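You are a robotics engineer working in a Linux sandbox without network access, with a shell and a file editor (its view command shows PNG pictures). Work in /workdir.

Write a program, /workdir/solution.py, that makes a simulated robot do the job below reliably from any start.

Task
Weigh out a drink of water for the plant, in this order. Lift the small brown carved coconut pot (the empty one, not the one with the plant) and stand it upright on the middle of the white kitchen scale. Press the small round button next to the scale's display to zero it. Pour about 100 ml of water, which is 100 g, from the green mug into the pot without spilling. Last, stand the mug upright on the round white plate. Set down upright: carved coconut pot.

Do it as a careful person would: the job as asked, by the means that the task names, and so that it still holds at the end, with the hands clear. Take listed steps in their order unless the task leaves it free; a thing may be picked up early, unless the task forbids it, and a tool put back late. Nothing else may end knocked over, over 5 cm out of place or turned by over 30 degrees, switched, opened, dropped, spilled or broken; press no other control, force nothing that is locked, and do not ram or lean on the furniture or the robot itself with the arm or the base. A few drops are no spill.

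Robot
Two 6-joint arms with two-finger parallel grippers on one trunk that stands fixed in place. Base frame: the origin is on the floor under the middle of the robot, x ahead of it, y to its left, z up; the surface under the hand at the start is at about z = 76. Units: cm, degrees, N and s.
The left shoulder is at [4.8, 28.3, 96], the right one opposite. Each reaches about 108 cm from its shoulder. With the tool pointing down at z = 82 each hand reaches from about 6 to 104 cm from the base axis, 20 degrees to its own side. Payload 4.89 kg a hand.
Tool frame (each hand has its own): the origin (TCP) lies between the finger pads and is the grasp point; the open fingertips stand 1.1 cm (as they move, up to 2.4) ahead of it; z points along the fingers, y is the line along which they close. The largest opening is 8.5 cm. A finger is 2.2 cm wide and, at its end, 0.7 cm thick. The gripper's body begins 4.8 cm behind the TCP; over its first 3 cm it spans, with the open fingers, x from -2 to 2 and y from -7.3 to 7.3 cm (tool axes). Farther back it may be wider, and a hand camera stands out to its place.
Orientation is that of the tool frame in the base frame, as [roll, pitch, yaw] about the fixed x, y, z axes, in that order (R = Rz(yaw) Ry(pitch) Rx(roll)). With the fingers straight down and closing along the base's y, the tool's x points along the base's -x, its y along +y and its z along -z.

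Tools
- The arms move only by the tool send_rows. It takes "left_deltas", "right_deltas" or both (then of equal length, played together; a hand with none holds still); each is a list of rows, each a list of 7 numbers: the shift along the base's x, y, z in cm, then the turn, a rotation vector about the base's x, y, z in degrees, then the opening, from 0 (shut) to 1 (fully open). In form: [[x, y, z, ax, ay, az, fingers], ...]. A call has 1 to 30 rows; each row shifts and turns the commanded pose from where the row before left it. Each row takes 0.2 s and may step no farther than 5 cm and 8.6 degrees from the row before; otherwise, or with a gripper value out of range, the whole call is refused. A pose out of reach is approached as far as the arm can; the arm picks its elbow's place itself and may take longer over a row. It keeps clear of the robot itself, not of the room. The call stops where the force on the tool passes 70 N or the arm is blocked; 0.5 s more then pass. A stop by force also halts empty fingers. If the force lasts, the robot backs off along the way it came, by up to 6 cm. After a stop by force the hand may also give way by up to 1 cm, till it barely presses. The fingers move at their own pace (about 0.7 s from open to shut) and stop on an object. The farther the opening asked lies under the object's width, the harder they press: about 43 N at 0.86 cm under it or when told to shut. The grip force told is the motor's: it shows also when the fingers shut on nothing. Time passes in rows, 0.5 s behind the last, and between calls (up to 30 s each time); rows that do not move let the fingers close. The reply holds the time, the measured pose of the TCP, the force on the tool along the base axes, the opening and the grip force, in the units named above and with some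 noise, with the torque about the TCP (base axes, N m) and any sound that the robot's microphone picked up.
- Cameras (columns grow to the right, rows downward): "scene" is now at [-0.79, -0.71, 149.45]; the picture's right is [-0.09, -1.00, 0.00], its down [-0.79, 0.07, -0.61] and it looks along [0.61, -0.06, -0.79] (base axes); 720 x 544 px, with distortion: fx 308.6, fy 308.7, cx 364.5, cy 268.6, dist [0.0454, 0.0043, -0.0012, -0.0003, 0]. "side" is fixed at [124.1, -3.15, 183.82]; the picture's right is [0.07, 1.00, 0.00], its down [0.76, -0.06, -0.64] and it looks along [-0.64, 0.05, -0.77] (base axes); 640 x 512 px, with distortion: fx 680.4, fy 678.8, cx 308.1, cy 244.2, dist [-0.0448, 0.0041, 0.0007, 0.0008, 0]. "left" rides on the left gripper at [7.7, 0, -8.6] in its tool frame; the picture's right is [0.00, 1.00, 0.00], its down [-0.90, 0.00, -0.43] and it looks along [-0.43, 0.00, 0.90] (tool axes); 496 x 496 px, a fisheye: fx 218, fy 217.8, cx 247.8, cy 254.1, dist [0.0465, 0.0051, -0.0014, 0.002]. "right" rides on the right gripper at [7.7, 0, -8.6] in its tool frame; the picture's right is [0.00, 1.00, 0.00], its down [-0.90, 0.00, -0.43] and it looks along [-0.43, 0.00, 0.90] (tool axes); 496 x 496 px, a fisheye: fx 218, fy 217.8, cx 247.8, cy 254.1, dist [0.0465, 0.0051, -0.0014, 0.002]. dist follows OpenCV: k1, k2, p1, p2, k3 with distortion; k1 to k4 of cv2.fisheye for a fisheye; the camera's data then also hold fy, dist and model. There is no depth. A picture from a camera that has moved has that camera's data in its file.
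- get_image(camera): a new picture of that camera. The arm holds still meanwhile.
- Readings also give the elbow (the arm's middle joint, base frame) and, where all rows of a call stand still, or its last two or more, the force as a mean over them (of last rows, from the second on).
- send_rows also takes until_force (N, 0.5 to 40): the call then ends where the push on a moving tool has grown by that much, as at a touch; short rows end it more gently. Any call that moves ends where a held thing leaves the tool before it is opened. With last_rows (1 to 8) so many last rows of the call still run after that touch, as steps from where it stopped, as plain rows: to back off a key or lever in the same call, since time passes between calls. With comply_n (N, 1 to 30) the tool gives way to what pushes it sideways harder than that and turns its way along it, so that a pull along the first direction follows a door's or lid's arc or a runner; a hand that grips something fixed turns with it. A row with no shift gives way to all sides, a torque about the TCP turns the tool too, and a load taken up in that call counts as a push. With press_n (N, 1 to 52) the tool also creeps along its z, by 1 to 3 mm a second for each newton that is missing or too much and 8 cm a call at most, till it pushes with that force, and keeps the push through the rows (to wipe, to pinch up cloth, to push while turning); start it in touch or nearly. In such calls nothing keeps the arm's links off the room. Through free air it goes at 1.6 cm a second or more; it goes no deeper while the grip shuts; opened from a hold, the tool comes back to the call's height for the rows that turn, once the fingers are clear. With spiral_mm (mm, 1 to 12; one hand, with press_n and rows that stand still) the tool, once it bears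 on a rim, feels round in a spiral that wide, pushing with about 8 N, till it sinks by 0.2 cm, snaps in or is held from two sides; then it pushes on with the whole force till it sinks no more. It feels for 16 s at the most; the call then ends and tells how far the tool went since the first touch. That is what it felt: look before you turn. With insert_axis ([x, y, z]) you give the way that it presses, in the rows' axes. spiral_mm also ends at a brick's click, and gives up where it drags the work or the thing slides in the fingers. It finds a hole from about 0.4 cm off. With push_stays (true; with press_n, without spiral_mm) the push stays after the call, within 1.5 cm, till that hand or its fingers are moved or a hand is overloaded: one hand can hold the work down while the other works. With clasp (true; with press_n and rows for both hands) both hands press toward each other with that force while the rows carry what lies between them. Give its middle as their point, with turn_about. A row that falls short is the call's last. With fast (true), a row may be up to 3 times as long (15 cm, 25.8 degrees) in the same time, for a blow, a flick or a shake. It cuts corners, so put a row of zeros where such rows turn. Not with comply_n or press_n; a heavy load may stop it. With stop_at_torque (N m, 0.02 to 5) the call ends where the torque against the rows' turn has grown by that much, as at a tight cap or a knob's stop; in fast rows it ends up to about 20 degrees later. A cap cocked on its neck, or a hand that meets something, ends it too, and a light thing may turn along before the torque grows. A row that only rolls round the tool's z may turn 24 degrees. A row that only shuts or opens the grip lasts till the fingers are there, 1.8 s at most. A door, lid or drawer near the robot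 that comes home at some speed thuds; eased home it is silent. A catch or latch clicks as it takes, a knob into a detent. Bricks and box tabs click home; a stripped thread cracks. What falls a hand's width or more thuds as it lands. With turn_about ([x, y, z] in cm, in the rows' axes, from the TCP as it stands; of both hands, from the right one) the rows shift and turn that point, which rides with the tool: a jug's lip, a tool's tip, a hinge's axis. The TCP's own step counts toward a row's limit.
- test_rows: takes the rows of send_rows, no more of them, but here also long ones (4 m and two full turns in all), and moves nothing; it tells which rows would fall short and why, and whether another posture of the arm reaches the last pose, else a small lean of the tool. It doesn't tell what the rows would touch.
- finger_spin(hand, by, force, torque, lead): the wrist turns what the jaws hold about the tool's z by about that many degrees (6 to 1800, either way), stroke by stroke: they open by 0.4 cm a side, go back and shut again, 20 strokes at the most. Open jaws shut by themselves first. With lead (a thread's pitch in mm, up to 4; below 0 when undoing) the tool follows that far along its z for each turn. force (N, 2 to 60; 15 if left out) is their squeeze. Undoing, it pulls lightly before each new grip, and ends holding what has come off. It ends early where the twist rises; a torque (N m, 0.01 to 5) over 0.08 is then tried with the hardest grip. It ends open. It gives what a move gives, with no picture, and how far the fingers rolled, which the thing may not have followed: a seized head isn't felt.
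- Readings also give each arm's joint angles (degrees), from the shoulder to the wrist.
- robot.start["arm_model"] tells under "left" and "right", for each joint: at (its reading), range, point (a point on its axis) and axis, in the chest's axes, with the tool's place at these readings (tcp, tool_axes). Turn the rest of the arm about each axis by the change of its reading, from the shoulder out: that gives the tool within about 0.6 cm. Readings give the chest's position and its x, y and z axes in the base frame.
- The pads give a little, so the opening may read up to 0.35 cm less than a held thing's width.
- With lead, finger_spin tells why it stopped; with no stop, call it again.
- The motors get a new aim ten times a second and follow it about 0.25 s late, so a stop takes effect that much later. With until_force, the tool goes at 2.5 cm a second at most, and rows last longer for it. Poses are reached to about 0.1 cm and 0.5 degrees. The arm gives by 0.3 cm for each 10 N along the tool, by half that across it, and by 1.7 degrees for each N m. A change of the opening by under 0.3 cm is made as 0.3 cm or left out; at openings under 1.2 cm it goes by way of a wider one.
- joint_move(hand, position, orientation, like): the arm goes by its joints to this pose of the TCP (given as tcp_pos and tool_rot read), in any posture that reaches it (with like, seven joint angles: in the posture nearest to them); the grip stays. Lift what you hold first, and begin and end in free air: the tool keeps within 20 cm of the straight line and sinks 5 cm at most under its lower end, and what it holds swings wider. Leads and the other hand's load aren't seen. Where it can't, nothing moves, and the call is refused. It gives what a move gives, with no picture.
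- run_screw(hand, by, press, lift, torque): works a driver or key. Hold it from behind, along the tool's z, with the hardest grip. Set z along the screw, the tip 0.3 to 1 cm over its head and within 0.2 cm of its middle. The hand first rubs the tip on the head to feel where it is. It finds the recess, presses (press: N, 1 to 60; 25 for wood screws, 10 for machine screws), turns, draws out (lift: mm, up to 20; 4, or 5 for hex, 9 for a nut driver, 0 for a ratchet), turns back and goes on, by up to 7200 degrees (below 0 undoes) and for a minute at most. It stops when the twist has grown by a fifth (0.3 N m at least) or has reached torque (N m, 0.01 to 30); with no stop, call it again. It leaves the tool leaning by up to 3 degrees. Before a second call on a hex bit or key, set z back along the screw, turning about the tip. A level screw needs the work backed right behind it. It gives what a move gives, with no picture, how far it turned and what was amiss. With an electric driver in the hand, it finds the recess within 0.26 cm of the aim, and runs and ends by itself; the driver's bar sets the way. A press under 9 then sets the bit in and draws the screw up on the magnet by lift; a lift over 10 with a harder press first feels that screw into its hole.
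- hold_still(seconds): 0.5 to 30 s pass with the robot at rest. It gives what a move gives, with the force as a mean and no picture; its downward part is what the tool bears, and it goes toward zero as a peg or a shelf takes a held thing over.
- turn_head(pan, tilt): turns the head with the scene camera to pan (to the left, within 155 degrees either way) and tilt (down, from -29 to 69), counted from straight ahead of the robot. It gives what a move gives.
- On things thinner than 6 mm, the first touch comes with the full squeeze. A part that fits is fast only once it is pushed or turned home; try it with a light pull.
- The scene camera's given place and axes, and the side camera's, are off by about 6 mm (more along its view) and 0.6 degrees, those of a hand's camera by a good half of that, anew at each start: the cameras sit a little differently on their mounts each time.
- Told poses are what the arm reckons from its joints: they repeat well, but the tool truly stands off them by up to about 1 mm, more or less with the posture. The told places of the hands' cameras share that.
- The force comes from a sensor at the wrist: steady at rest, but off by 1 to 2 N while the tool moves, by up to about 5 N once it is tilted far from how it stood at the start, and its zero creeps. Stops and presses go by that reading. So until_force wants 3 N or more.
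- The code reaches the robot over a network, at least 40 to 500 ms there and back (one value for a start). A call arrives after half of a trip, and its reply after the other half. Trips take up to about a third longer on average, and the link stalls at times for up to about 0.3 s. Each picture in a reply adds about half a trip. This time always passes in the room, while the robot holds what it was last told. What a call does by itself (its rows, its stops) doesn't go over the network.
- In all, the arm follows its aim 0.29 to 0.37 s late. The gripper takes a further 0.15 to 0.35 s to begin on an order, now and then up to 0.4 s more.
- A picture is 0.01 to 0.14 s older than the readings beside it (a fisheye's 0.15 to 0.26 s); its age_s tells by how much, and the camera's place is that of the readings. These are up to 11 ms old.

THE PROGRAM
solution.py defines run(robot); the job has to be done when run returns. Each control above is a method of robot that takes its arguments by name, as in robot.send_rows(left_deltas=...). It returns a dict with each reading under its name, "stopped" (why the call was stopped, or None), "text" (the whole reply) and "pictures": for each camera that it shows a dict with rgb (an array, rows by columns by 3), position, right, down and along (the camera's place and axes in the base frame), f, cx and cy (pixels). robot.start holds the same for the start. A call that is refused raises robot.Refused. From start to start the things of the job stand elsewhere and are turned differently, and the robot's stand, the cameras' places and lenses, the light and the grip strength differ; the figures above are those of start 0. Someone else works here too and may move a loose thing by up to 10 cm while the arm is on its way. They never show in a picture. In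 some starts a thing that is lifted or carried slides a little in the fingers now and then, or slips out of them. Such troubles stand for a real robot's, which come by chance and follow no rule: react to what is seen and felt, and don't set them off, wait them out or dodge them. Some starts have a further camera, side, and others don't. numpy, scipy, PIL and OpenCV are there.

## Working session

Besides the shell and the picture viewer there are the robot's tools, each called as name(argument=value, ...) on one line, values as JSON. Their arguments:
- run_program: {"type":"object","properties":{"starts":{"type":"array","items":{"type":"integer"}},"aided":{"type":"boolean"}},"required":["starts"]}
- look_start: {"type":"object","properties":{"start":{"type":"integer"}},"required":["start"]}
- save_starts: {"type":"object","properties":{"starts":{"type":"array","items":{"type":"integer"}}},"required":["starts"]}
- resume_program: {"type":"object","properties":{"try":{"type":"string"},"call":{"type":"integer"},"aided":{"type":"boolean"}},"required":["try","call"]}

Start 0 reads:
time: 0.0
left_tcp_pos: [50.34, 24.5, 121.53]
left_tool_rot: [-180.0, -0.1, 179.8]
left_contact_force: [0.0, 0.0, 0.0]
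left_moment: [0.0, 0.0, 0.0]
left_gripper_width: 8.51
left_grasp_force: 0.1
left_joint angles: [5.2, -3.7, 0.0, 82.9, 79.1, 90.0, 5.0]
left_elbow: [3.22, 41.51, 138.39]
right_tcp_pos: [52.42, -19.92, 117.5]
right_tool_rot: [-180.0, 0.0, 179.9]
right_contact_force: [0.0, 0.0, 0.0]
right_moment: [0.0, 0.0, 0.0]
right_gripper_width: 8.51
right_grasp_force: 0.2
right_joint angles: [10.4, 0.8, 0.0, 84.6, 85.3, 90.0, 10.4]
right_elbow: [6.4, -41.2, 138.5]
chest position: [-0.0, -0.02, 95.99]
chest axes: [[1.0, -0.0004, 0.0], [0.0004, 1.0, 0.0], [0.0, 0.0, 1.0]]
head pan, tilt: [-5.2, 52.3]
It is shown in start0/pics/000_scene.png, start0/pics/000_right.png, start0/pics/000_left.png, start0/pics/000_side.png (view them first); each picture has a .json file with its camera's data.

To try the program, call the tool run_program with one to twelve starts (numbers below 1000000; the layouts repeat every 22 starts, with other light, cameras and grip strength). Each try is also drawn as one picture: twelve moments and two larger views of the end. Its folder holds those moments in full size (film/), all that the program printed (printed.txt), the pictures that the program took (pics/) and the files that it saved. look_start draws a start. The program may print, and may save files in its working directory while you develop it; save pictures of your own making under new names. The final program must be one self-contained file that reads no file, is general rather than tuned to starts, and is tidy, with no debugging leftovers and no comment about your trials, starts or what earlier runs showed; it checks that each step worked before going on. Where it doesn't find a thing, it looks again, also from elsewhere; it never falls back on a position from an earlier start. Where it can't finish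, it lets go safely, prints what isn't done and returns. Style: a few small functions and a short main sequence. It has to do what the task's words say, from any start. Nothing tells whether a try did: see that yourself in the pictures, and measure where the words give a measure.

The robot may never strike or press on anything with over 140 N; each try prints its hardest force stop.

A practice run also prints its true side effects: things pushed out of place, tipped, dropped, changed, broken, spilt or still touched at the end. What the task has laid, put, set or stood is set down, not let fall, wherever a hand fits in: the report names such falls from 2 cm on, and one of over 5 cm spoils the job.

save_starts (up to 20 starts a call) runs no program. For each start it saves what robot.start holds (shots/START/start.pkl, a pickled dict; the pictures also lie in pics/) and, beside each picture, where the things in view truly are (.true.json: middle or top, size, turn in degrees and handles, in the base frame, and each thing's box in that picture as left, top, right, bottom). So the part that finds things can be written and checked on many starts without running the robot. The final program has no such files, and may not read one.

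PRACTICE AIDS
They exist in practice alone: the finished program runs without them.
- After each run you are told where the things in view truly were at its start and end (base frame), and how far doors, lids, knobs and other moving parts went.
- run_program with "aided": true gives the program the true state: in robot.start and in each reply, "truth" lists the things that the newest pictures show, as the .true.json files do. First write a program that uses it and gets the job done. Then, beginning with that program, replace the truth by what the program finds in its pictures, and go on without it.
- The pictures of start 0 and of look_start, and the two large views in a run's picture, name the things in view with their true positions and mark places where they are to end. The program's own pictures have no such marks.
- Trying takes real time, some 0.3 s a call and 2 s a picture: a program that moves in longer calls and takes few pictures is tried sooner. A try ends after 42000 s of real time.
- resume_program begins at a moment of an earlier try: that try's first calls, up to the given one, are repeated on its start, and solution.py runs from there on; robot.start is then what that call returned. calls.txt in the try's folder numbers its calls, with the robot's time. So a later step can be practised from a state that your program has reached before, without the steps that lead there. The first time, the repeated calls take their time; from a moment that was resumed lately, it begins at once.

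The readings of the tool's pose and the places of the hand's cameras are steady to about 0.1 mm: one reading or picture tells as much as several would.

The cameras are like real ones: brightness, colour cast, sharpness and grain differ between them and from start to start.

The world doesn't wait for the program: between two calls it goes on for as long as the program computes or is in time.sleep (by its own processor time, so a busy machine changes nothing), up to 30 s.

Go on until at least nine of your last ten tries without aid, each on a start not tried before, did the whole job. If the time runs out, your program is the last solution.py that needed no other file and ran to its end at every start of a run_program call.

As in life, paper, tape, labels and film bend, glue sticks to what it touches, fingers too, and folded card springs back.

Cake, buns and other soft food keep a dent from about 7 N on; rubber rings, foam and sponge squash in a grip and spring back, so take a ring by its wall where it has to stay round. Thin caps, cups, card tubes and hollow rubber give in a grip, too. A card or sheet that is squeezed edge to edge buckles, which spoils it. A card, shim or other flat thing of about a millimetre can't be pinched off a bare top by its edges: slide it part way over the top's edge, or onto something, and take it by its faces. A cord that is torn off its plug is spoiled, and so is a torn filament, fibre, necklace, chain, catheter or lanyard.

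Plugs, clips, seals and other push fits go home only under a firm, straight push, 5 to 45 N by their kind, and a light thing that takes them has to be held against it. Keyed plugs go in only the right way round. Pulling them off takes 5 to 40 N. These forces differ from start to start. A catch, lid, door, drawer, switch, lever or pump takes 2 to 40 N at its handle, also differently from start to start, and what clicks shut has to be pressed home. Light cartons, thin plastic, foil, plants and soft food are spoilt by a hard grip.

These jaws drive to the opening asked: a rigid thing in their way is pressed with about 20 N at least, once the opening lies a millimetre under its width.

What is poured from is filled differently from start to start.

```bash
cd /workdir; ls -laR . | head -50; cat start0/pics/*.json; nproc; python3 -c "import cv2, scipy, numpy; print(cv2.__version__, scipy.__version__, numpy.__version__)"; pip list 2>/dev/null | head -80
```

```text
.:
total 16
drwxr-xr-x  4 agent agent 4096 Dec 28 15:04 .
drwxr-xr-x 22 root  root  4096 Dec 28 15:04 ..
drwxr-xr-x  2 agent agent 4096 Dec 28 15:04 pics
drwxr-xr-x  3 agent agent 4096 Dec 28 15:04 start0

./pics:
total 8
drwxr-xr-x 2 agent agent 4096 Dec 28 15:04 .
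drwxr-xr-x 4 agent agent 4096 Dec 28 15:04 ..

./start0:
total 12
drwxr-xr-x 3 agent agent 4096 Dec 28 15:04 .
drwxr-xr-x 4 agent agent 4096 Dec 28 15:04 ..
drwxr-xr-x 2 agent agent 4096 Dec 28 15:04 pics

./start0/pics:
total 1572
drwxr-xr-x 2 agent agent   4096 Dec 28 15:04 .
drwxr-xr-x 3 agent agent   4096 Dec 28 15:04 ..
-rw-r--r-- 1 agent agent    267 Jan  1  1970 000_left.json
-rw-r--r-- 1 agent agent 315373 Jan  1  1970 000_left.png
-rw-r--r-- 1 agent agent    269 Jan  1  1970 000_right.json
-rw-r--r-- 1 agent agent 296743 Jan  1  1970 000_right.png
-rw-r--r-- 1 agent agent    275 Jan  1  1970 000_scene.json
-rw-r--r-- 1 agent agent 509303 Jan  1  1970 000_scene.png
-rw-r--r-- 1 agent agent    271 Jan  1  1970 000_side.json
-rw-r--r-- 1 agent agent 455959 Jan  1  1970 000_side.png
{"position": [42.7, 24.63, 130.08], "right": [0.003, 1.0, 0.0007], "down": [0.9034, -0.0031, 0.4288], "along": [0.4288, -0.0007, -0.9034], "f": 218.0, "cx": 247.8, "cy": 254.1, "fy": 217.8, "dist": [0.0465, 0.0051, -0.0014, 0.002], "model": "fisheye", "age_s": 0.235}{"position": [44.69, -19.98, 126.07], "right": [0.0013, 1.0, 0.0003], "down": [0.9024, -0.0012, 0.4308], "along": [0.4308, -0.0003, -0.9024], "f": 218.0, "cx": 247.8, "cy": 254.1, "fy": 217.8, "dist": [0.0465, 0.0051, -0.0014, 0.002], "model": "fisheye", "age_s": 0.24}{"position": [-0.79, -0.71, 149.45], "right": [-0.0911, -0.9958, 0.0], "down": [-0.7876, 0.0721, -0.612], "along": [0.6094, -0.0558, -0.7909], "f": 308.6, "cx": 364.5, "cy": 268.6, "fy": 308.7, "dist": [0.0454, 0.0043, -0.0012, -0.0003, 0], "model": "radial", "age_s": 0.052}{"position": [124.1, -3.15, 183.82], "right": [0.075, 0.9972, 0.0], "down": [0.764, -0.0574, -0.6426], "along": [-0.6408, 0.0482, -0.7662], "f": 680.4, "cx": 308.1, "cy": 244.2, "fy": 678.8,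 "dist": [-0.0448, 0.0041, 0.0007, 0.0008, 0], "model": "radial", "age_s": 0.101}2
4.12.0 1.16.1 2.3.5
```

View /workdir/start0/pics/000_scene.png

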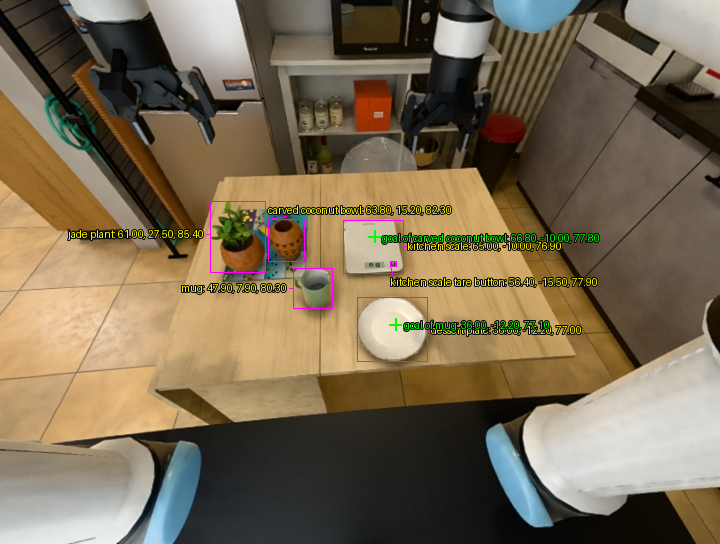

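View /workdir/start0/pics/000_right.png

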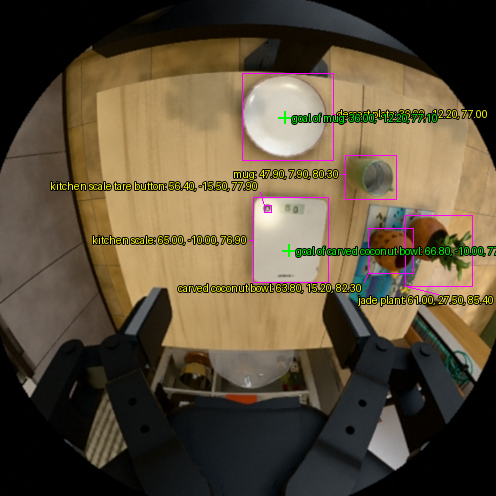

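View /workdir/start0/pics/000_left.png

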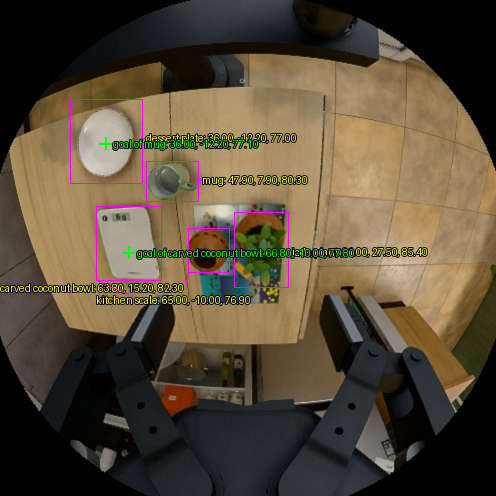

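View /workdir/start0/pics/000_side.png

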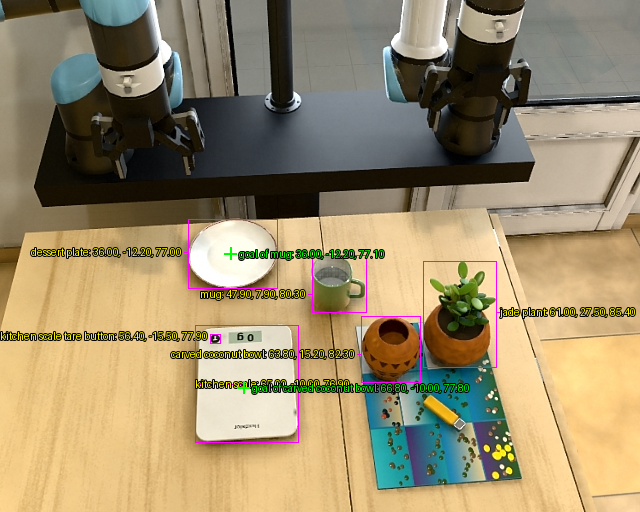

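save_starts(starts=[0,1,2,3,4,5,6,7,8,9,10,11,12,13,14,15,16,17,18,19])

```text
shots/0: start.pkl, pics/000_scene.true.json, pics/000_right.true.json, pics/000_left.true.json, pics/000_side.true.json
shots/1: start.pkl, pics/000_scene.true.json, pics/000_right.true.json, pics/000_left.true.json, pics/000_side.true.json
shots/2: start.pkl, pics/000_scene.true.json, pics/000_right.true.json, pics/000_left.true.json, pics/000_side.true.json
shots/3: start.pkl, pics/000_scene.true.json, pics/000_right.true.json, pics/000_left.true.json, pics/000_side.true.json
shots/4: start.pkl, pics/000_scene.true.json, pics/000_right.true.json, pics/000_left.true.json, pics/000_side.true.json
shots/5: start.pkl, pics/000_scene.true.json, pics/000_right.true.json, pics/000_left.true.json, pics/000_side.true.json
shots/6: start.pkl, pics/000_scene.true.json, pics/000_right.true.json, pics/000_left.true.json, pics/000_side.true.json
shots/7: start.pkl, pics/000_scene.true.json, pics/000_right.true.json, pics/000_left.true.json, pics/000_side.true.json
shots/8: start.pkl, pics/000_scene.true.json, pics/000_right.true.json, pics/000_left.true.json, pics/000_side.true.json
shots/9: start.pkl, pics/000_scene.true.json, pics/000_right.true.json, pics/000_left.true.json, pics/000_side.true.json
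shots/10: start.pkl, pics/000_scene.true.json, pics/000_right.true.json, pics/000_left.true.json, pics/000_side.true.json
shots/11: start.pkl, pics/000_scene.true.json, pics/000_right.true.json, pics/000_left.true.json, pics/000_side.true.json
shots/12: start.pkl, pics/000_scene.true.json, pics/000_right.true.json, pics/000_left.true.json, pics/000_side.true.json
shots/13: start.pkl, pics/000_scene.true.json, pics/000_right.true.json, pics/000_left.true.json, pics/000_side.true.json
shots/14: start.pkl, pics/000_scene.true.json, pics/000_right.true.json, pics/000_left.true.json, pics/000_side.true.json
shots/15: start.pkl, pics/000_scene.true.json, pics/000_right.true.json, pics/000_left.true.json, pics/000_side.true.json
shots/16: start.pkl, pics/000_scene.true.json, pics/000_right.true.json, pics/000_left.true.json, pics/000_side.true.json
shots/17: start.pkl, pics/000_scene.true.json, pics/000_right.true.json, pics/000_left.true.json, pics/000_side.true.json
shots/18: start.pkl, pics/000_scene.true.json, pics/000_right.true.json, pics/000_left.true.json, pics/000_side.true.json
shots/19: start.pkl, pics/000_scene.true.json, pics/000_right.true.json, pics/000_left.true.json, pics/000_side.true.json
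```

```bash
cd /workdir; ls -R shots | head -40; cat shots/0/pics/*scene.true.json; free -g
```

```text
shots:
0
1
10
11
12
13
14
15
16
17
18
19
2
3
4
5
6
7
8
9

shots/0:
pics
start.pkl

shots/0/pics:
000_left.json
000_left.png
000_left.true.json
000_right.json
000_right.png
000_right.true.json
000_scene.json
000_scene.png
000_scene.true.json
000_side.json
000_side.png
000_side.true.json

{"time_s": 0.0, "things": [{"name": "carved coconut bowl", "centre": [63.8, 15.2, 82.3], "size": [10.0, 10.0, 11.8], "yaw": 180.0, "tilt": 0, "foot_top_z": [76.4, 88.2], "box": [268, 219, 304, 261]}, {"name": "kitchen scale pan", "top": [66.8, -10.0, 77.8], "size": [14.6, 14.0], "yaw": -90.0}, {"name": "kitchen scale tare button", "centre": [56.4, -15.5, 77.9], "handles": [[56.4, -15.5, 78.1]], "moves": "slides", "axis": [0.0, 0.0, -1.0], "now": -0.0, "shut_open": [0.0, 0.2], "box": [390, 261, 396, 266]}, {"name": "mug", "centre": [47.9, 7.9, 80.3], "size": [10.5, 7.5, 8.5], "yaw": 69.0, "tilt": 0, "foot_top_z": [76.0, 84.5], "box": [293, 268, 332, 308]}, {"name": "dessert plate", "centre": [36.0, -12.2, 77.0], "size": [18.0, 17.1, 2.1], "yaw": 26.0, "tilt": 0, "foot_top_z": [76.0, 78.1], "box": [357, 297, 427, 361]}, {"name": "jade plant", "centre": [61.0, 27.5, 85.4], "size": [12.0, 12.0, 18.0], "yaw": 180.0, "tilt": 0, "foot_top_z": [76.4, 94.4], "box": [210, 201, 265, 272]}, {"name": "kitchen scale", "centre": [65.0, -10.0, 76.9], "size": [17.0, 22.0, 1.8], "yaw": -90.0, "tilt": 0, "foot_top_z": [76.0, 77.8], "box": [343, 220, 403, 273]}]}               total        used        free      shared  buff/cache   available
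Mem:               3           0           3           0           0           3
Swap:              0           0           0
```

save_starts(starts=[20,21,22,23,24,25,26,27,28,29,30,31,32,33,34,35,36,37,38,39])

```text
shots/20: start.pkl, pics/000_scene.true.json, pics/000_right.true.json, pics/000_left.true.json, pics/000_side.true.json
shots/21: start.pkl, pics/000_scene.true.json, pics/000_right.true.json, pics/000_left.true.json, pics/000_side.true.json
shots/22: start.pkl, pics/000_scene.true.json, pics/000_right.true.json, pics/000_left.true.json, pics/000_side.true.json
shots/23: start.pkl, pics/000_scene.true.json, pics/000_right.true.json, pics/000_left.true.json, pics/000_side.true.json
shots/24: start.pkl, pics/000_scene.true.json, pics/000_right.true.json, pics/000_left.true.json, pics/000_side.true.json
shots/25: start.pkl, pics/000_scene.true.json, pics/000_right.true.json, pics/000_left.true.json, pics/000_side.true.json
shots/26: start.pkl, pics/000_scene.true.json, pics/000_right.true.json, pics/000_left.true.json, pics/000_side.true.json
shots/27: start.pkl, pics/000_scene.true.json, pics/000_right.true.json, pics/000_left.true.json, pics/000_side.true.json
shots/28: start.pkl, pics/000_scene.true.json, pics/000_right.true.json, pics/000_left.true.json, pics/000_side.true.json
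shots/29: start.pkl, pics/000_scene.true.json, pics/000_right.true.json, pics/000_left.true.json, pics/000_side.true.json
shots/30: start.pkl, pics/000_scene.true.json, pics/000_right.true.json, pics/000_left.true.json, pics/000_side.true.json
shots/31: start.pkl, pics/000_scene.true.json, pics/000_right.true.json, pics/000_left.true.json, pics/000_side.true.json
shots/32: start.pkl, pics/000_scene.true.json, pics/000_right.true.json, pics/000_left.true.json, pics/000_side.true.json
shots/33: start.pkl, pics/000_scene.true.json, pics/000_right.true.json, pics/000_left.true.json, pics/000_side.true.json
shots/34: start.pkl, pics/000_scene.true.json, pics/000_right.true.json, pics/000_left.true.json, pics/000_side.true.json
shots/35: start.pkl, pics/000_scene.true.json, pics/000_right.true.json, pics/000_left.true.json, pics/000_side.true.json
shots/36: start.pkl, pics/000_scene.true.json, pics/000_right.true.json, pics/000_left.true.json, pics/000_side.true.json
shots/37: start.pkl, pics/000_scene.true.json, pics/000_right.true.json, pics/000_left.true.json, pics/000_side.true.json
shots/38: start.pkl, pics/000_scene.true.json, pics/000_right.true.json, pics/000_left.true.json, pics/000_side.true.json
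shots/39: start.pkl, pics/000_scene.true.json, pics/000_right.true.json, pics/000_left.true.json, pics/000_side.true.json
```

```bash
cd /workdir; cat > t1.py <<'E'
import pickle, json, glob, sys
import numpy as np
s=pickle.load(open('shots/0/start.pkl','rb'))
for k,v in s.items():
    if k=='pictures':
        for c,p in v.items(): print(c,{a:(b if a!='rgb' else b.shape) for a,b in p.items()})
    else: print(repr(k),v)
for i in range(20):
    s=pickle.load(open(f'shots/{i}/start.pkl','rb'))
    T={}
    for f in glob.glob(f'shots/{i}/pics/*.true.json'):
        for t in json.load(open(f))['things']: T[t['name']]=t
    print('==',i,list(s['pictures']),s['left_tcp_pos'],s['right_tcp_pos'],s['chest position'], s['head pan, tilt'],s['pictures']['scene']['position'])
    for n,t in sorted(T.items()):
        print('   ',n,t.get('centre',t.get('top')),t.get('size'),t.get('yaw'),t.get('foot_top_z'))
E
python3 t1.py
```

```text
'stopped' None
'text' time: 0.0
left_tcp_pos: [50.34, 24.5, 121.53]
left_tool_rot: [-180.0, -0.1, 179.8]
left_contact_force: [0.0, 0.0, 0.0]
left_moment: [0.0, 0.0, 0.0]
left_gripper_width: 8.51
left_grasp_force: 0.1
left_joint angles: [5.2, -3.7, 0.0, 82.9, 79.1, 90.0, 5.0]
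left_elbow: [3.22, 41.51, 138.39]
right_tcp_pos: [52.42, -19.92, 117.5]
right_tool_rot: [-180.0, 0.0, 179.9]
right_contact_force: [0.0, 0.0, 0.0]
right_moment: [0.0, 0.0, 0.0]
right_gripper_width: 8.51
right_grasp_force: 0.2
right_joint angles: [10.4, 0.8, 0.0, 84.6, 85.3, 90.0, 10.4]
right_elbow: [6.4, -41.2, 138.5]
chest position: [-0.0, -0.02, 95.99]
chest axes: [[1.0, -0.0004, 0.0], [0.0004, 1.0, 0.0], [0.0, 0.0, 1.0]]
head pan, tilt: [-5.2, 52.3]
'time' 0.0
'left_tcp_pos' [50.34, 24.5, 121.53]
'left_tool_rot' [-180.0, -0.1, 179.8]
'left_contact_force' [0.0, 0.0, 0.0]
'left_moment' [0.0, 0.0, 0.0]
'left_gripper_width' 8.51
'left_grasp_force' 0.1
'left_joint angles' [5.2, -3.7, 0.0, 82.9, 79.1, 90.0, 5.0]
'left_elbow' [3.22, 41.51, 138.39]
'right_tcp_pos' [52.42, -19.92, 117.5]
'right_tool_rot' [-180.0, 0.0, 179.9]
'right_contact_force' [0.0, 0.0, 0.0]
'right_moment' [0.0, 0.0, 0.0]
'right_gripper_width' 8.51
'right_grasp_force' 0.2
'right_joint angles' [10.4, 0.8, 0.0, 84.6, 85.3, 90.0, 10.4]
'right_elbow' [6.4, -41.2, 138.5]
'chest position' [-0.0, -0.02, 95.99]
'chest axes' [[1.0, -0.0004, 0.0], [0.0004, 1.0, 0.0], [0.0, 0.0, 1.0]]
'head pan, tilt' [-5.2, 52.3]
scene {'position': array([ -0.79,  -0.71, 149.45]), 'right': array([-0.0911, -0.9958,  0.    ]), 'down': array([-0.7876,  0.0721, -0.612 ]), 'along': array([ 0.6094, -0.0558, -0.7909]), 'f': 308.6, 'cx': 364.5, 'cy': 268.6, 'fy': 308.7, 'dist': array([ 0.0454,  0.0043, -0.0012, -0.0003,  0.    ]), 'model': 'radial', 'age_s': 0.052, 'rgb': (544, 720, 3)}
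right {'position': array([ 44.69, -19.98, 126.07]), 'right': array([1.3e-03, 1.0e+00, 3.0e-04]), 'down': array([ 0.9024, -0.0012,  0.4308]), 'along': array([ 4.308e-01, -3.000e-04, -9.024e-01]), 'f': 218.0, 'cx': 247.8, 'cy': 254.1, 'fy': 217.8, 'dist': array([ 0.0465,  0.0051, -0.0014,  0.002 ]), 'model': 'fisheye', 'age_s': 0.24, 'rgb': (496, 496, 3)}
left {'position': array([ 42.7 ,  24.63, 130.08]), 'right': array([3.e-03, 1.e+00, 7.e-04]), 'down': array([ 0.9034, -0.0031,  0.4288]), 'along': array([ 4.288e-01, -7.000e-04, -9.034e-01]), 'f': 218.0, 'cx': 247.8, 'cy': 254.1, 'fy': 217.8, 'dist': array([ 0.0465,  0.0051, -0.0014,  0.002 ]), 'model': 'fisheye', 'age_s': 0.235, 'rgb': (496, 496, 3)}
side {'position': array([124.1 ,  -3.15, 183.82]), 'right': array([0.075 , 0.9972, 0.    ]), 'down': array([ 0.764 , -0.0574, -0.6426]), 'along': array([-0.6408,  0.0482, -0.7662]), 'f': 680.4, 'cx': 308.1, 'cy': 244.2, 'fy': 678.8, 'dist': array([-0.0448,  0.0041,  0.0007,  0.0008,  0.    ]), 'model': 'radial', 'age_s': 0.101, 'rgb': (512, 640, 3)}
'arm_model' {'left': {'at': [5.18, -3.7, 0.0, 82.9, 79.08, 90.02, 5.01], 'range': [[-170.0, 170.0], [-95.0, 112.0], [0.0, 0.0], [2.0, 164.0], [-66.0, 273.0], [-170.0, 170.0], [-175.0, 175.0]], 'point': [[6.0, 42.0, 0.0], [4.75, 28.26, 0.0], [4.75, 28.26, 0.0], [3.21, 41.55, 42.41], [41.56, 38.07, 49.75], [40.41, 25.42, 49.75], [50.35, 24.53, 39.73]], 'axis': [[0.0, 0.0, -1.0], [0.0903, 0.9959, 0.0], [0.0, 0.0, 0.0], [0.0903, 0.9959, 0.0], [-0.0903, -0.9959, 0.0], [0.9959, -0.0903, -0.0022], [0.0022, -0.0005, 1.0]], 'slides': [False, False, False, False, False, False, False], 'tcp': [50.32, 24.53, 25.52], 'tool_axes': [[-1.0, 0.003, 0.0022], [0.003, 1.0, 0.0005], [-0.0022, 0.0005, -1.0]]}, 'right': {'at': [10.35, 0.75, 0.0, 84.57,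 85.34, 89.99, 10.4], 'range': [[-170.0, 170.0], [-95.0, 112.0], [0.0, 0.0], [2.0, 164.0], [-66.0, 273.0], [-170.0, 170.0], [-175.0, 175.0]], 'point': [[6.0, -42.0, 0.0], [3.52, -28.42, 0.0], [3.52, -28.42, 0.0], [6.42, -41.21, 42.5], [44.86, -34.19, 45.69], [42.58, -21.7, 45.69], [52.41, -19.9, 35.69]], 'axis': [[0.0, 0.0, 1.0], [-0.1797, 0.9837, 0.0], [0.0, 0.0, 0.0], [-0.1797, 0.9837, 0.0], [0.1797, -0.9837, 0.0], [-0.9837, -0.1797, -0.0002], [0.0002, 0.0002, -1.0]], 'slides': [False, False, False, False, False, False, False], 'tcp': [52.42, -19.9, 21.49], 'tool_axes': [[-1.0, 0.0009, -0.0002], [0.0009, 1.0, 0.0002], [0.0002, 0.0002, -1.0]]}}
== 0 ['scene', 'right', 'left', 'side'] [50.34, 24.5, 121.53] [52.42, -19.92, 117.5] [-0.0, -0.02, 95.99] [-5.2, 52.3] [ -0.79  -0.71 149.45]
    carved coconut bowl [63.8, 15.2, 82.3] [10.0, 10.0, 11.8] 180.0 [76.4, 88.2]
    dessert plate [36.0, -12.2, 77.0] [18.0, 17.1, 2.1] 26.0 [76.0, 78.1]
    jade plant [61.0, 27.5, 85.4] [12.0, 12.0, 18.0] 180.0 [76.4, 94.4]
    kitchen scale [65.0, -10.0, 76.9] [17.0, 22.0, 1.8] -90.0 [76.0, 77.8]
    kitchen scale pan [66.8, -10.0, 77.8] [14.6, 14.0] -90.0 None
    kitchen scale tare button [56.4, -15.5, 77.9] None None None
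    mug [47.9, 7.9, 80.3] [10.5, 7.5, 8.5] 69.0 [76.0, 84.5]
== 1 ['scene', 'right', 'left', 'side'] [57.76, 25.19, 114.67] [52.66, -19.05, 115.76] [-0.0, -0.01, 96.0] [2.5, 49.9] [ -0.52   0.35 149.78]
    carved coconut bowl [63.8, 15.2, 82.3] [10.0, 10.0, 11.8] 180.0 [76.4, 88.2]
    dessert plate [38.8, -12.6, 77.0] [18.0, 17.1, 2.1] -131.0 [76.0, 78.1]
    glass table mat [70.0, 22.3, 76.2] [31.0, 23.5, 0.4] 180.0 [76.0, 76.4]
    jade plant [61.0, 27.5, 85.4] [12.0, 12.0, 18.0] 180.0 [76.4, 94.4]
    kitchen scale [65.0, -10.0, 76.9] [17.0, 22.0, 1.8] -90.0 [76.0, 77.8]
    kitchen scale pan [66.8, -10.0, 77.8] [14.6, 14.0] -90.0 None
    kitchen scale tare button [56.4, -15.5, 77.9] None None None
    lighter [73.6, 23.5, 76.9] [7.8, 2.2, 1.1] -138.0 [76.4, 77.5]
    mug [48.8, 7.3, 80.3] [10.5, 7.5, 8.5] 78.0 [76.0, 84.5]
== 2 ['scene', 'right', 'left', 'side'] [48.27, 28.49, 120.99] [53.27, -17.49, 114.68] [-0.0, -0.02, 96.0] [-10.3, 60.8] [ -1.85  -1.22 148.36]
    carved coconut bowl [58.8, 20.2, 82.3] [10.0, 10.0, 11.8] -180.0 [76.4, 88.2]
    dessert plate [41.6, -25.7, 77.0] [18.0, 17.1, 2.1] -180.0 [76.0, 78.1]
    jade plant [56.0, 32.5, 85.4] [12.0, 12.0, 18.0] -180.0 [76.4, 94.4]
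    kitchen scale [60.0, -5.0, 76.9] [17.0, 22.0, 1.8] -90.0 [76.0, 77.8]
    kitchen scale pan [61.8, -5.0, 77.8] [14.6, 14.0] -90.0 None
    kitchen scale tare button [51.4, -10.5, 77.9] None None None
    mug [33.2, 11.4, 80.3] [10.5, 7.5, 8.5] 4.0 [76.0, 84.5]
== 3 ['scene', 'right', 'left', 'side'] [52.6, 19.29, 120.12] [48.12, -28.85, 117.83] [0.0, 0.0, 96.0] [-10.1, 57.9] [ -1.5   -1.26 148.7 ]
    carved coconut bowl [63.8, 15.2, 82.3] [10.0, 10.0, 11.8] -180.0 [76.4, 88.2]
    dessert plate [36.4, -32.1, 77.0] [18.0, 17.1, 2.1] 179.0 [76.0, 78.1]
    jade plant [61.0, 27.5, 85.4] [12.0, 12.0, 18.0] -180.0 [76.4, 94.4]
    kitchen scale pan [66.8, -10.0, 77.8] [14.6, 14.0] -90.0 None
    kitchen scale tare button [56.4, -15.5, 77.9] None None None
    mug [42.5, -10.7, 80.3] [10.5, 7.5, 8.5] -165.0 [76.0, 84.5]
== 4 ['scene', 'right', 'left', 'side'] [51.24, 22.81, 121.34] [53.51, -16.61, 117.07] [0.01, 0.01, 96.02] [-11.7, 63.0] [ -2.16  -1.33 148.09]
    carved coconut bowl [58.8, 20.2, 82.3] [10.0, 10.0, 11.8] 180.0 [76.4, 88.2]
    dessert plate [35.4, -34.0, 77.0] [18.0, 17.1, 2.1] -88.0 [76.0, 78.1]
    jade plant [56.0, 32.5, 85.4] [12.0, 12.0, 18.0] 180.0 [76.4, 94.4]
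    kitchen scale [60.0, -5.0, 76.9] [17.0, 22.0, 1.8] -90.0 [76.0, 77.8]
    kitchen scale pan [61.8, -5.0, 77.8] [14.6, 14.0] -90.0 None
    kitchen scale tare button [51.4, -10.5, 77.9] None None None
    mug [30.0, 8.8, 80.3] [10.5, 7.5, 8.5] -46.0 [76.0, 84.5]
== 5 ['scene', 'right', 'left', 'side'] [54.69, 12.18, 111.59] [52.3, -37.32, 122.17] [0.02, 0.0, 95.99] [-20.6, 53.8] [ -1.41  -2.7  149.24]
    carved coconut bowl [63.8, 10.2, 82.3] [10.0, 10.0, 11.8] 180.0 [76.4, 88.2]
    dessert plate [35.0, -26.7, 77.0] [18.0, 17.1, 2.1] 35.0 [76.0, 78.1]
    glass table mat [70.0, 17.3, 76.2] [31.0, 23.5, 0.4] 180.0 [76.0, 76.4]
    jade plant [61.0, 22.5, 85.4] [12.0, 12.0, 18.0] 180.0 [76.4, 94.4]
    kitchen scale pan [66.8, -15.0, 77.8] [14.6, 14.0] -90.0 None
    kitchen scale tare button [56.4, -20.5, 77.9] None None None
    lighter [73.6, 18.5, 76.9] [7.8, 2.2, 1.1] -138.0 [76.4, 77.5]
    mug [40.6, 1.4, 80.3] [10.5, 7.5, 8.5] -50.0 [76.0, 84.5]
== 6 ['scene', 'right', 'left', 'side'] [45.51, 13.36, 119.33] [54.04, -45.1, 112.43] [-0.0, 0.0, 95.99] [-20.0, 46.4] [ -0.69  -2.89 150.29]
    carved coconut bowl [63.8, 10.2, 82.3] [10.0, 10.0, 11.8] -180.0 [76.4, 88.2]
    dessert plate [47.8, -37.6, 77.0] [18.0, 17.1, 2.1] -73.0 [76.0, 78.1]
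    jade plant [61.0, 22.5, 85.4] [12.0, 12.0, 18.0] -180.0 [76.4, 94.4]
    kitchen scale pan [66.8, -15.0, 77.8] [14.6, 14.0] -90.0 None
    kitchen scale tare button [56.4, -20.5, 77.9] None None None
    mug [40.4, -16.9, 80.3] [10.5, 7.5, 8.5] 26.0 [76.0, 84.5]
== 7 ['scene', 'right', 'left', 'side'] [52.98, 18.2, 117.83] [48.55, -27.99, 114.76] [0.01, -0.01, 95.98] [6.9, 47.9] [ -0.37   0.99 150.06]
    carved coconut bowl [63.8, 15.2, 82.3] [10.0, 10.0, 11.8] -180.0 [76.4, 88.2]
    dessert plate [39.8, -20.8, 77.0] [18.0, 17.1, 2.1] 54.0 [76.0, 78.1]
    jade plant [61.0, 27.5, 85.4] [12.0, 12.0, 18.0] -180.0 [76.4, 94.4]
    kitchen scale [65.0, -10.0, 76.9] [17.0, 22.0, 1.8] -90.0 [76.0, 77.8]
    kitchen scale pan [66.8, -10.0, 77.8] [14.6, 14.0] -90.0 None
    kitchen scale tare button [56.4, -15.5, 77.9] None None None
    mug [31.1, 3.1, 80.3] [10.5, 7.5, 8.5] -166.0 [76.0, 84.5]
== 8 ['scene', 'right', 'left', 'side'] [51.67, 21.72, 114.13] [62.23, -30.91, 113.17] [0.02, 0.0, 96.0] [-14.2, 57.7] [ -1.59  -1.78 148.73]
    carved coconut bowl [63.8, 15.2, 82.3] [10.0, 10.0, 11.8] 180.0 [76.4, 88.2]
    dessert plate [50.4, -38.8, 77.0] [18.0, 17.1, 2.1] 14.0 [76.0, 78.1]
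    glass table mat [70.0, 22.3, 76.2] [31.0, 23.5, 0.4] 180.0 [76.0, 76.4]
    jade plant [61.0, 27.5, 85.4] [12.0, 12.0, 18.0] 180.0 [76.4, 94.4]
    kitchen scale [65.0, -10.0, 76.9] [17.0, 22.0, 1.8] -90.0 [76.0, 77.8]
    kitchen scale pan [66.8, -10.0, 77.8] [14.6, 14.0] -90.0 None
    kitchen scale tare button [56.4, -15.5, 77.9] None None None
    lighter [73.6, 23.5, 76.9] [7.8, 2.2, 1.1] -138.0 [76.4, 77.5]
    mug [44.3, 2.5, 80.3] [10.5, 7.5, 8.5] 172.0 [76.0, 84.5]
== 9 ['scene', 'right', 'left', 'side'] [52.24, 20.41, 117.53] [53.58, -16.34, 113.48] [-0.0, -0.01, 96.01] [-1.1, 59.9] [-1.6300e+00 -1.4000e-01  1.4846e+02]
    carved coconut bowl [63.8, 20.2, 82.3] [10.0, 10.0, 11.8] -180.0 [76.4, 88.2]
    dessert plate [53.7, -24.8, 77.0] [18.0, 17.1, 2.1] -177.0 [76.0, 78.1]
    jade plant [61.0, 32.5, 85.4] [12.0, 12.0, 18.0] -180.0 [76.4, 94.4]
    kitchen scale [65.0, -5.0, 76.9] [17.0, 22.0, 1.8] -90.0 [76.0, 77.8]
    kitchen scale pan [66.8, -5.0, 77.8] [14.6, 14.0] -90.0 None
    kitchen scale tare button [56.4, -10.5, 77.9] None None None
    mug [42.8, 8.7, 80.3] [10.5, 7.5, 8.5] -9.0 [76.0, 84.5]
== 10 ['scene', 'right', 'left', 'side'] [45.46, 13.6, 121.52] [61.97, -32.51, 114.68] [-0.01, 0.0, 95.99] [-4.8, 43.3] [ 6.0000e-02 -7.3000e-01  1.5075e+02]
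    carved coconut bowl [63.8, 15.2, 82.3] [10.0, 10.0, 11.8] 180.0 [76.4, 88.2]
    dessert plate [54.3, -37.1, 77.0] [18.0, 17.1, 2.1] -58.0 [76.0, 78.1]
    jade plant [61.0, 27.5, 85.4] [12.0, 12.0, 18.0] 180.0 [76.4, 94.4]
    kitchen scale [65.0, -10.0, 76.9] [17.0, 22.0, 1.8] -90.0 [76.0, 77.8]
    kitchen scale pan [66.8, -10.0, 77.8] [14.6, 14.0] -90.0 None
    kitchen scale tare button [56.4, -15.5, 77.9] None None None
    mug [46.2, 4.2, 80.3] [10.5, 7.5, 8.5] 95.0 [76.0, 84.5]
== 11 ['scene', 'right', 'left', 'side'] [56.43, 22.7, 118.05] [51.13, -23.02, 120.0] [0.01, -0.02, 96.01] [-13.6, 58.1] [ -1.62  -1.69 148.68]
    carved coconut bowl [63.8, 20.2, 82.3] [10.0, 10.0, 11.8] 180.0 [76.4, 88.2]
    dessert plate [38.0, -22.2, 77.0] [18.0, 17.1, 2.1] 27.0 [76.0, 78.1]
    glass table mat [70.0, 27.3, 76.2] [31.0, 23.5, 0.4] 180.0 [76.0, 76.4]
    jade plant [61.0, 32.5, 85.4] [12.0, 12.0, 18.0] 180.0 [76.4, 94.4]
    kitchen scale pan [66.8, -5.0, 77.8] [14.6, 14.0] -90.0 None
    kitchen scale tare button [56.4, -10.5, 77.9] None None None
    lighter [73.6, 28.5, 76.9] [7.8, 2.2, 1.1] -138.0 [76.4, 77.5]
    mug [31.6, 9.7, 80.3] [10.5, 7.5, 8.5] 93.0 [76.0, 84.5]
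== 12 ['scene', 'right', 'left', 'side'] [45.32, 13.97, 120.21] [47.97, -28.84, 112.99] [-0.0, -0.01, 96.0] [-15.6, 54.4] [ -1.27  -2.05 149.16]
    carved coconut bowl [63.8, 15.2, 82.3] [10.0, 10.0, 11.8] 180.0 [76.4, 88.2]
    dessert plate [54.0, -37.9, 77.0] [18.0, 17.1, 2.1] 55.0 [76.0, 78.1]
    jade plant [61.0, 27.5, 85.4] [12.0, 12.0, 18.0] 180.0 [76.4, 94.4]
    kitchen scale [65.0, -10.0, 76.9] [17.0, 22.0, 1.8] -90.0 [76.0, 77.8]
    kitchen scale pan [66.8, -10.0, 77.8] [14.6, 14.0] -90.0 None
    kitchen scale tare button [56.4, -15.5, 77.9] None None None
    mug [30.8, -3.6, 80.3] [10.5, 7.5, 8.5] 177.0 [76.0, 84.5]
== 13 ['scene', 'right', 'left', 'side'] [52.44, 19.79, 117.24] [48.08, -28.85, 117.34] [0.02, 0.0, 96.0] [-14.5, 63.5] [ -2.28  -1.63 148.04]
    carved coconut bowl [63.8, 15.2, 82.3] [10.0, 10.0, 11.8] -180.0 [76.4, 88.2]
    dessert plate [39.0, -21.2, 77.0] [18.0, 17.1, 2.1] -178.0 [76.0, 78.1]
    glass table mat [70.0, 22.3, 76.2] [31.0, 23.5, 0.4] -180.0 [76.0, 76.4]
    jade plant [61.0, 27.5, 85.4] [12.0, 12.0, 18.0] -180.0 [76.4, 94.4]
    kitchen scale pan [66.8, -10.0, 77.8] [14.6, 14.0] -90.0 None
    kitchen scale tare button [56.4, -15.5, 77.9] None None None
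    mug [44.9, 0.0, 80.3] [10.5, 7.5, 8.5] 44.0 [76.0, 84.5]
== 14 ['scene', 'right', 'left', 'side'] [52.58, 19.47, 115.88] [50.23, -24.88, 115.28] [0.01, -0.02, 96.01] [-6.7, 62.2] [ -1.96  -0.78 148.19]
    carved coconut bowl [63.8, 15.2, 82.3] [10.0, 10.0, 11.8] 180.0 [76.4, 88.2]
    dessert plate [37.7, -30.7, 77.0] [18.0, 17.1, 2.1] 39.0 [76.0, 78.1]
    glass table mat [70.0, 22.3, 76.2] [31.0, 23.5, 0.4] 180.0 [76.0, 76.4]
    jade plant [61.0, 27.5, 85.4] [12.0, 12.0, 18.0] 180.0 [76.4, 94.4]
    kitchen scale [65.0, -10.0, 76.9] [17.0, 22.0, 1.8] -90.0 [76.0, 77.8]
    kitchen scale pan [66.8, -10.0, 77.8] [14.6, 14.0] -90.0 None
    kitchen scale tare button [56.4, -15.5, 77.9] None None None
    lighter [73.6, 23.5, 76.9] [7.8, 2.2, 1.1] -138.0 [76.4, 77.5]
    mug [36.2, 1.3, 80.3] [10.5, 7.5, 8.5] -126.0 [76.0, 84.5]
== 15 ['scene', 'right', 'left', 'side'] [45.88, 12.14, 120.75] [49.1, -26.99, 121.39] [0.0, 0.0, 96.0] [-13.7, 57.7] [ -1.57  -1.72 148.73]
    carved coconut bowl [63.8, 15.2, 82.3] [10.0, 10.0, 11.8] 180.0 [76.4, 88.2]
    dessert plate [47.4, -37.5, 77.0] [18.0, 17.1, 2.1] 19.0 [76.0, 78.1]
    jade plant [61.0, 27.5, 85.4] [12.0, 12.0, 18.0] 180.0 [76.4, 94.4]
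    kitchen scale pan [66.8, -10.0, 77.8] [14.6, 14.0] -90.0 None
    kitchen scale tare button [56.4, -15.5, 77.9] None None None
    mug [42.4, 0.4, 80.3] [10.5, 7.5, 8.5] -55.0 [76.0, 84.5]
== 16 ['scene', 'right', 'left', 'side'] [46.03, 11.24, 122.08] [56.93, -30.91, 119.11] [-0.0, -0.01, 95.99] [-3.1, 48.0] [ -0.33  -0.45 150.05]
    carved coconut bowl [63.8, 10.2, 82.3] [10.0, 10.0, 11.8] 180.0 [76.4, 88.2]
    dessert plate [56.7, -37.7, 77.0] [18.0, 17.1, 2.1] 136.0 [76.0, 78.1]
    jade plant [61.0, 22.5, 85.4] [12.0, 12.0, 18.0] 180.0 [76.4, 94.4]
    kitchen scale pan [66.8, -15.0, 77.8] [14.6, 14.0] -90.0 None
    kitchen scale tare button [56.4, -20.5, 77.9] None None None
    mug [31.9, -3.3, 80.3] [10.5, 7.5, 8.5] -149.0 [76.0, 84.5]
== 17 ['scene', 'right', 'left', 'side'] [38.34, 5.89, 120.34] [49.96, -25.4, 119.56] [-0.01, -0.01, 95.99] [-21.1, 48.7] [ -0.94  -2.95 149.95]
    carved coconut bowl [63.8, 10.2, 82.3] [10.0, 10.0, 11.8] 180.0 [76.4, 88.2]
    dessert plate [35.0, -30.7, 77.0] [18.0, 17.1, 2.1] -137.0 [76.0, 78.1]
    jade plant [61.0, 22.5, 85.4] [12.0, 12.0, 18.0] 180.0 [76.4, 94.4]
    kitchen scale pan [66.8, -15.0, 77.8] [14.6, 14.0] -90.0 None
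    kitchen scale tare button [56.4, -20.5, 77.9] None None None
    mug [35.4, -8.7, 80.3] [10.5, 7.5, 8.5] 3.0 [76.0, 84.5]
== 18 ['scene', 'right', 'left', 'side'] [46.42, 9.79, 120.62] [50.71, -23.83, 111.44] [-0.0, 0.0, 96.03] [-11.1, 58.7] [ -1.61  -1.37 148.61]
    carved coconut bowl [63.8, 10.2, 82.3] [10.0, 10.0, 11.8] 180.0 [76.4, 88.2]
    dessert plate [33.4, -15.9, 77.0] [18.0, 17.1, 2.1] 94.0 [76.0, 78.1]
    jade plant [61.0, 22.5, 85.4] [12.0, 12.0, 18.0] 180.0 [76.4, 94.4]
    kitchen scale [65.0, -15.0, 76.9] [17.0, 22.0, 1.8] -90.0 [76.0, 77.8]
    kitchen scale pan [66.8, -15.0, 77.8] [14.6, 14.0] -90.0 None
    kitchen scale tare button [56.4, -20.5, 77.9] None None None
    mug [30.9, 0.4, 80.3] [10.5, 7.5, 8.5] -18.0 [76.0, 84.5]
== 19 ['scene', 'right', 'left', 'side'] [61.14, 33.24, 111.5] [45.64, -12.92, 119.89] [0.01, -0.0, 95.99] [7.5, 58.1] [ -1.48   0.93 148.68]
    carved coconut bowl [63.8, 20.2, 82.3] [10.0, 10.0, 11.8] -180.0 [76.4, 88.2]
    dessert plate [41.2, -6.8, 77.0] [18.0, 17.1, 2.1] 178.0 [76.0, 78.1]
    glass table mat [70.0, 27.3, 76.2] [31.0, 23.5, 0.4] -180.0 [76.0, 76.4]
    jade plant [61.0, 32.5, 85.4] [12.0, 12.0, 18.0] -180.0 [76.4, 94.4]
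    kitchen scale pan [66.8, -5.0, 77.8] [14.6, 14.0] -90.0 None
    kitchen scale tare button [56.4, -10.5, 77.9] None None None
    lighter [73.6, 28.5, 76.9] [7.8, 2.2, 1.1] -138.0 [76.4, 77.5]
    mug [46.4, 9.1, 80.3] [10.5, 7.5, 8.5] 91.0 [76.0, 84.5]
```

```bash
cd /workdir; mkdir -p dev; cat > dev/mont.py <<'E'
import sys, cv2, numpy as np
def mont(ims, cols, out):
    h=max(i.shape[0] for i in ims); w=max(i.shape[1] for i in ims)
    rows=(len(ims)+cols-1)//cols
    M=np.zeros((rows*h,cols*w,3),np.uint8)
    for k,i in enumerate(ims):
        if i.ndim==2: i=np.dstack([i]*3)
        M[k//cols*h:k//cols*h+i.shape[0],k%cols*w:k%cols*w+i.shape[1]]=i
    cv2.imwrite(out,M)
E
python3 - <<'E'
import sys; sys.path.insert(0,'dev')
from mont import *
ims=[cv2.imread(f'shots/{i}/pics/000_scene.png')[60:420,120:620] for i in range(1,13)]
mont(ims,4,'dev/m1.png')
ims=[cv2.imread(f'shots/{i}/pics/000_scene.png')[60:420,120:620] for i in range(13,25)]
mont(ims,4,'dev/m2.png')
ims=[cv2.resize(cv2.imread(f'shots/{i}/pics/000_side.png')[190:500,150:550],None,fx=2,fy=2,interpolation=cv2.INTER_CUBIC) for i in range(0,4)]
mont(ims,2,'dev/m3.png')
E
```

```text
(no output)
```

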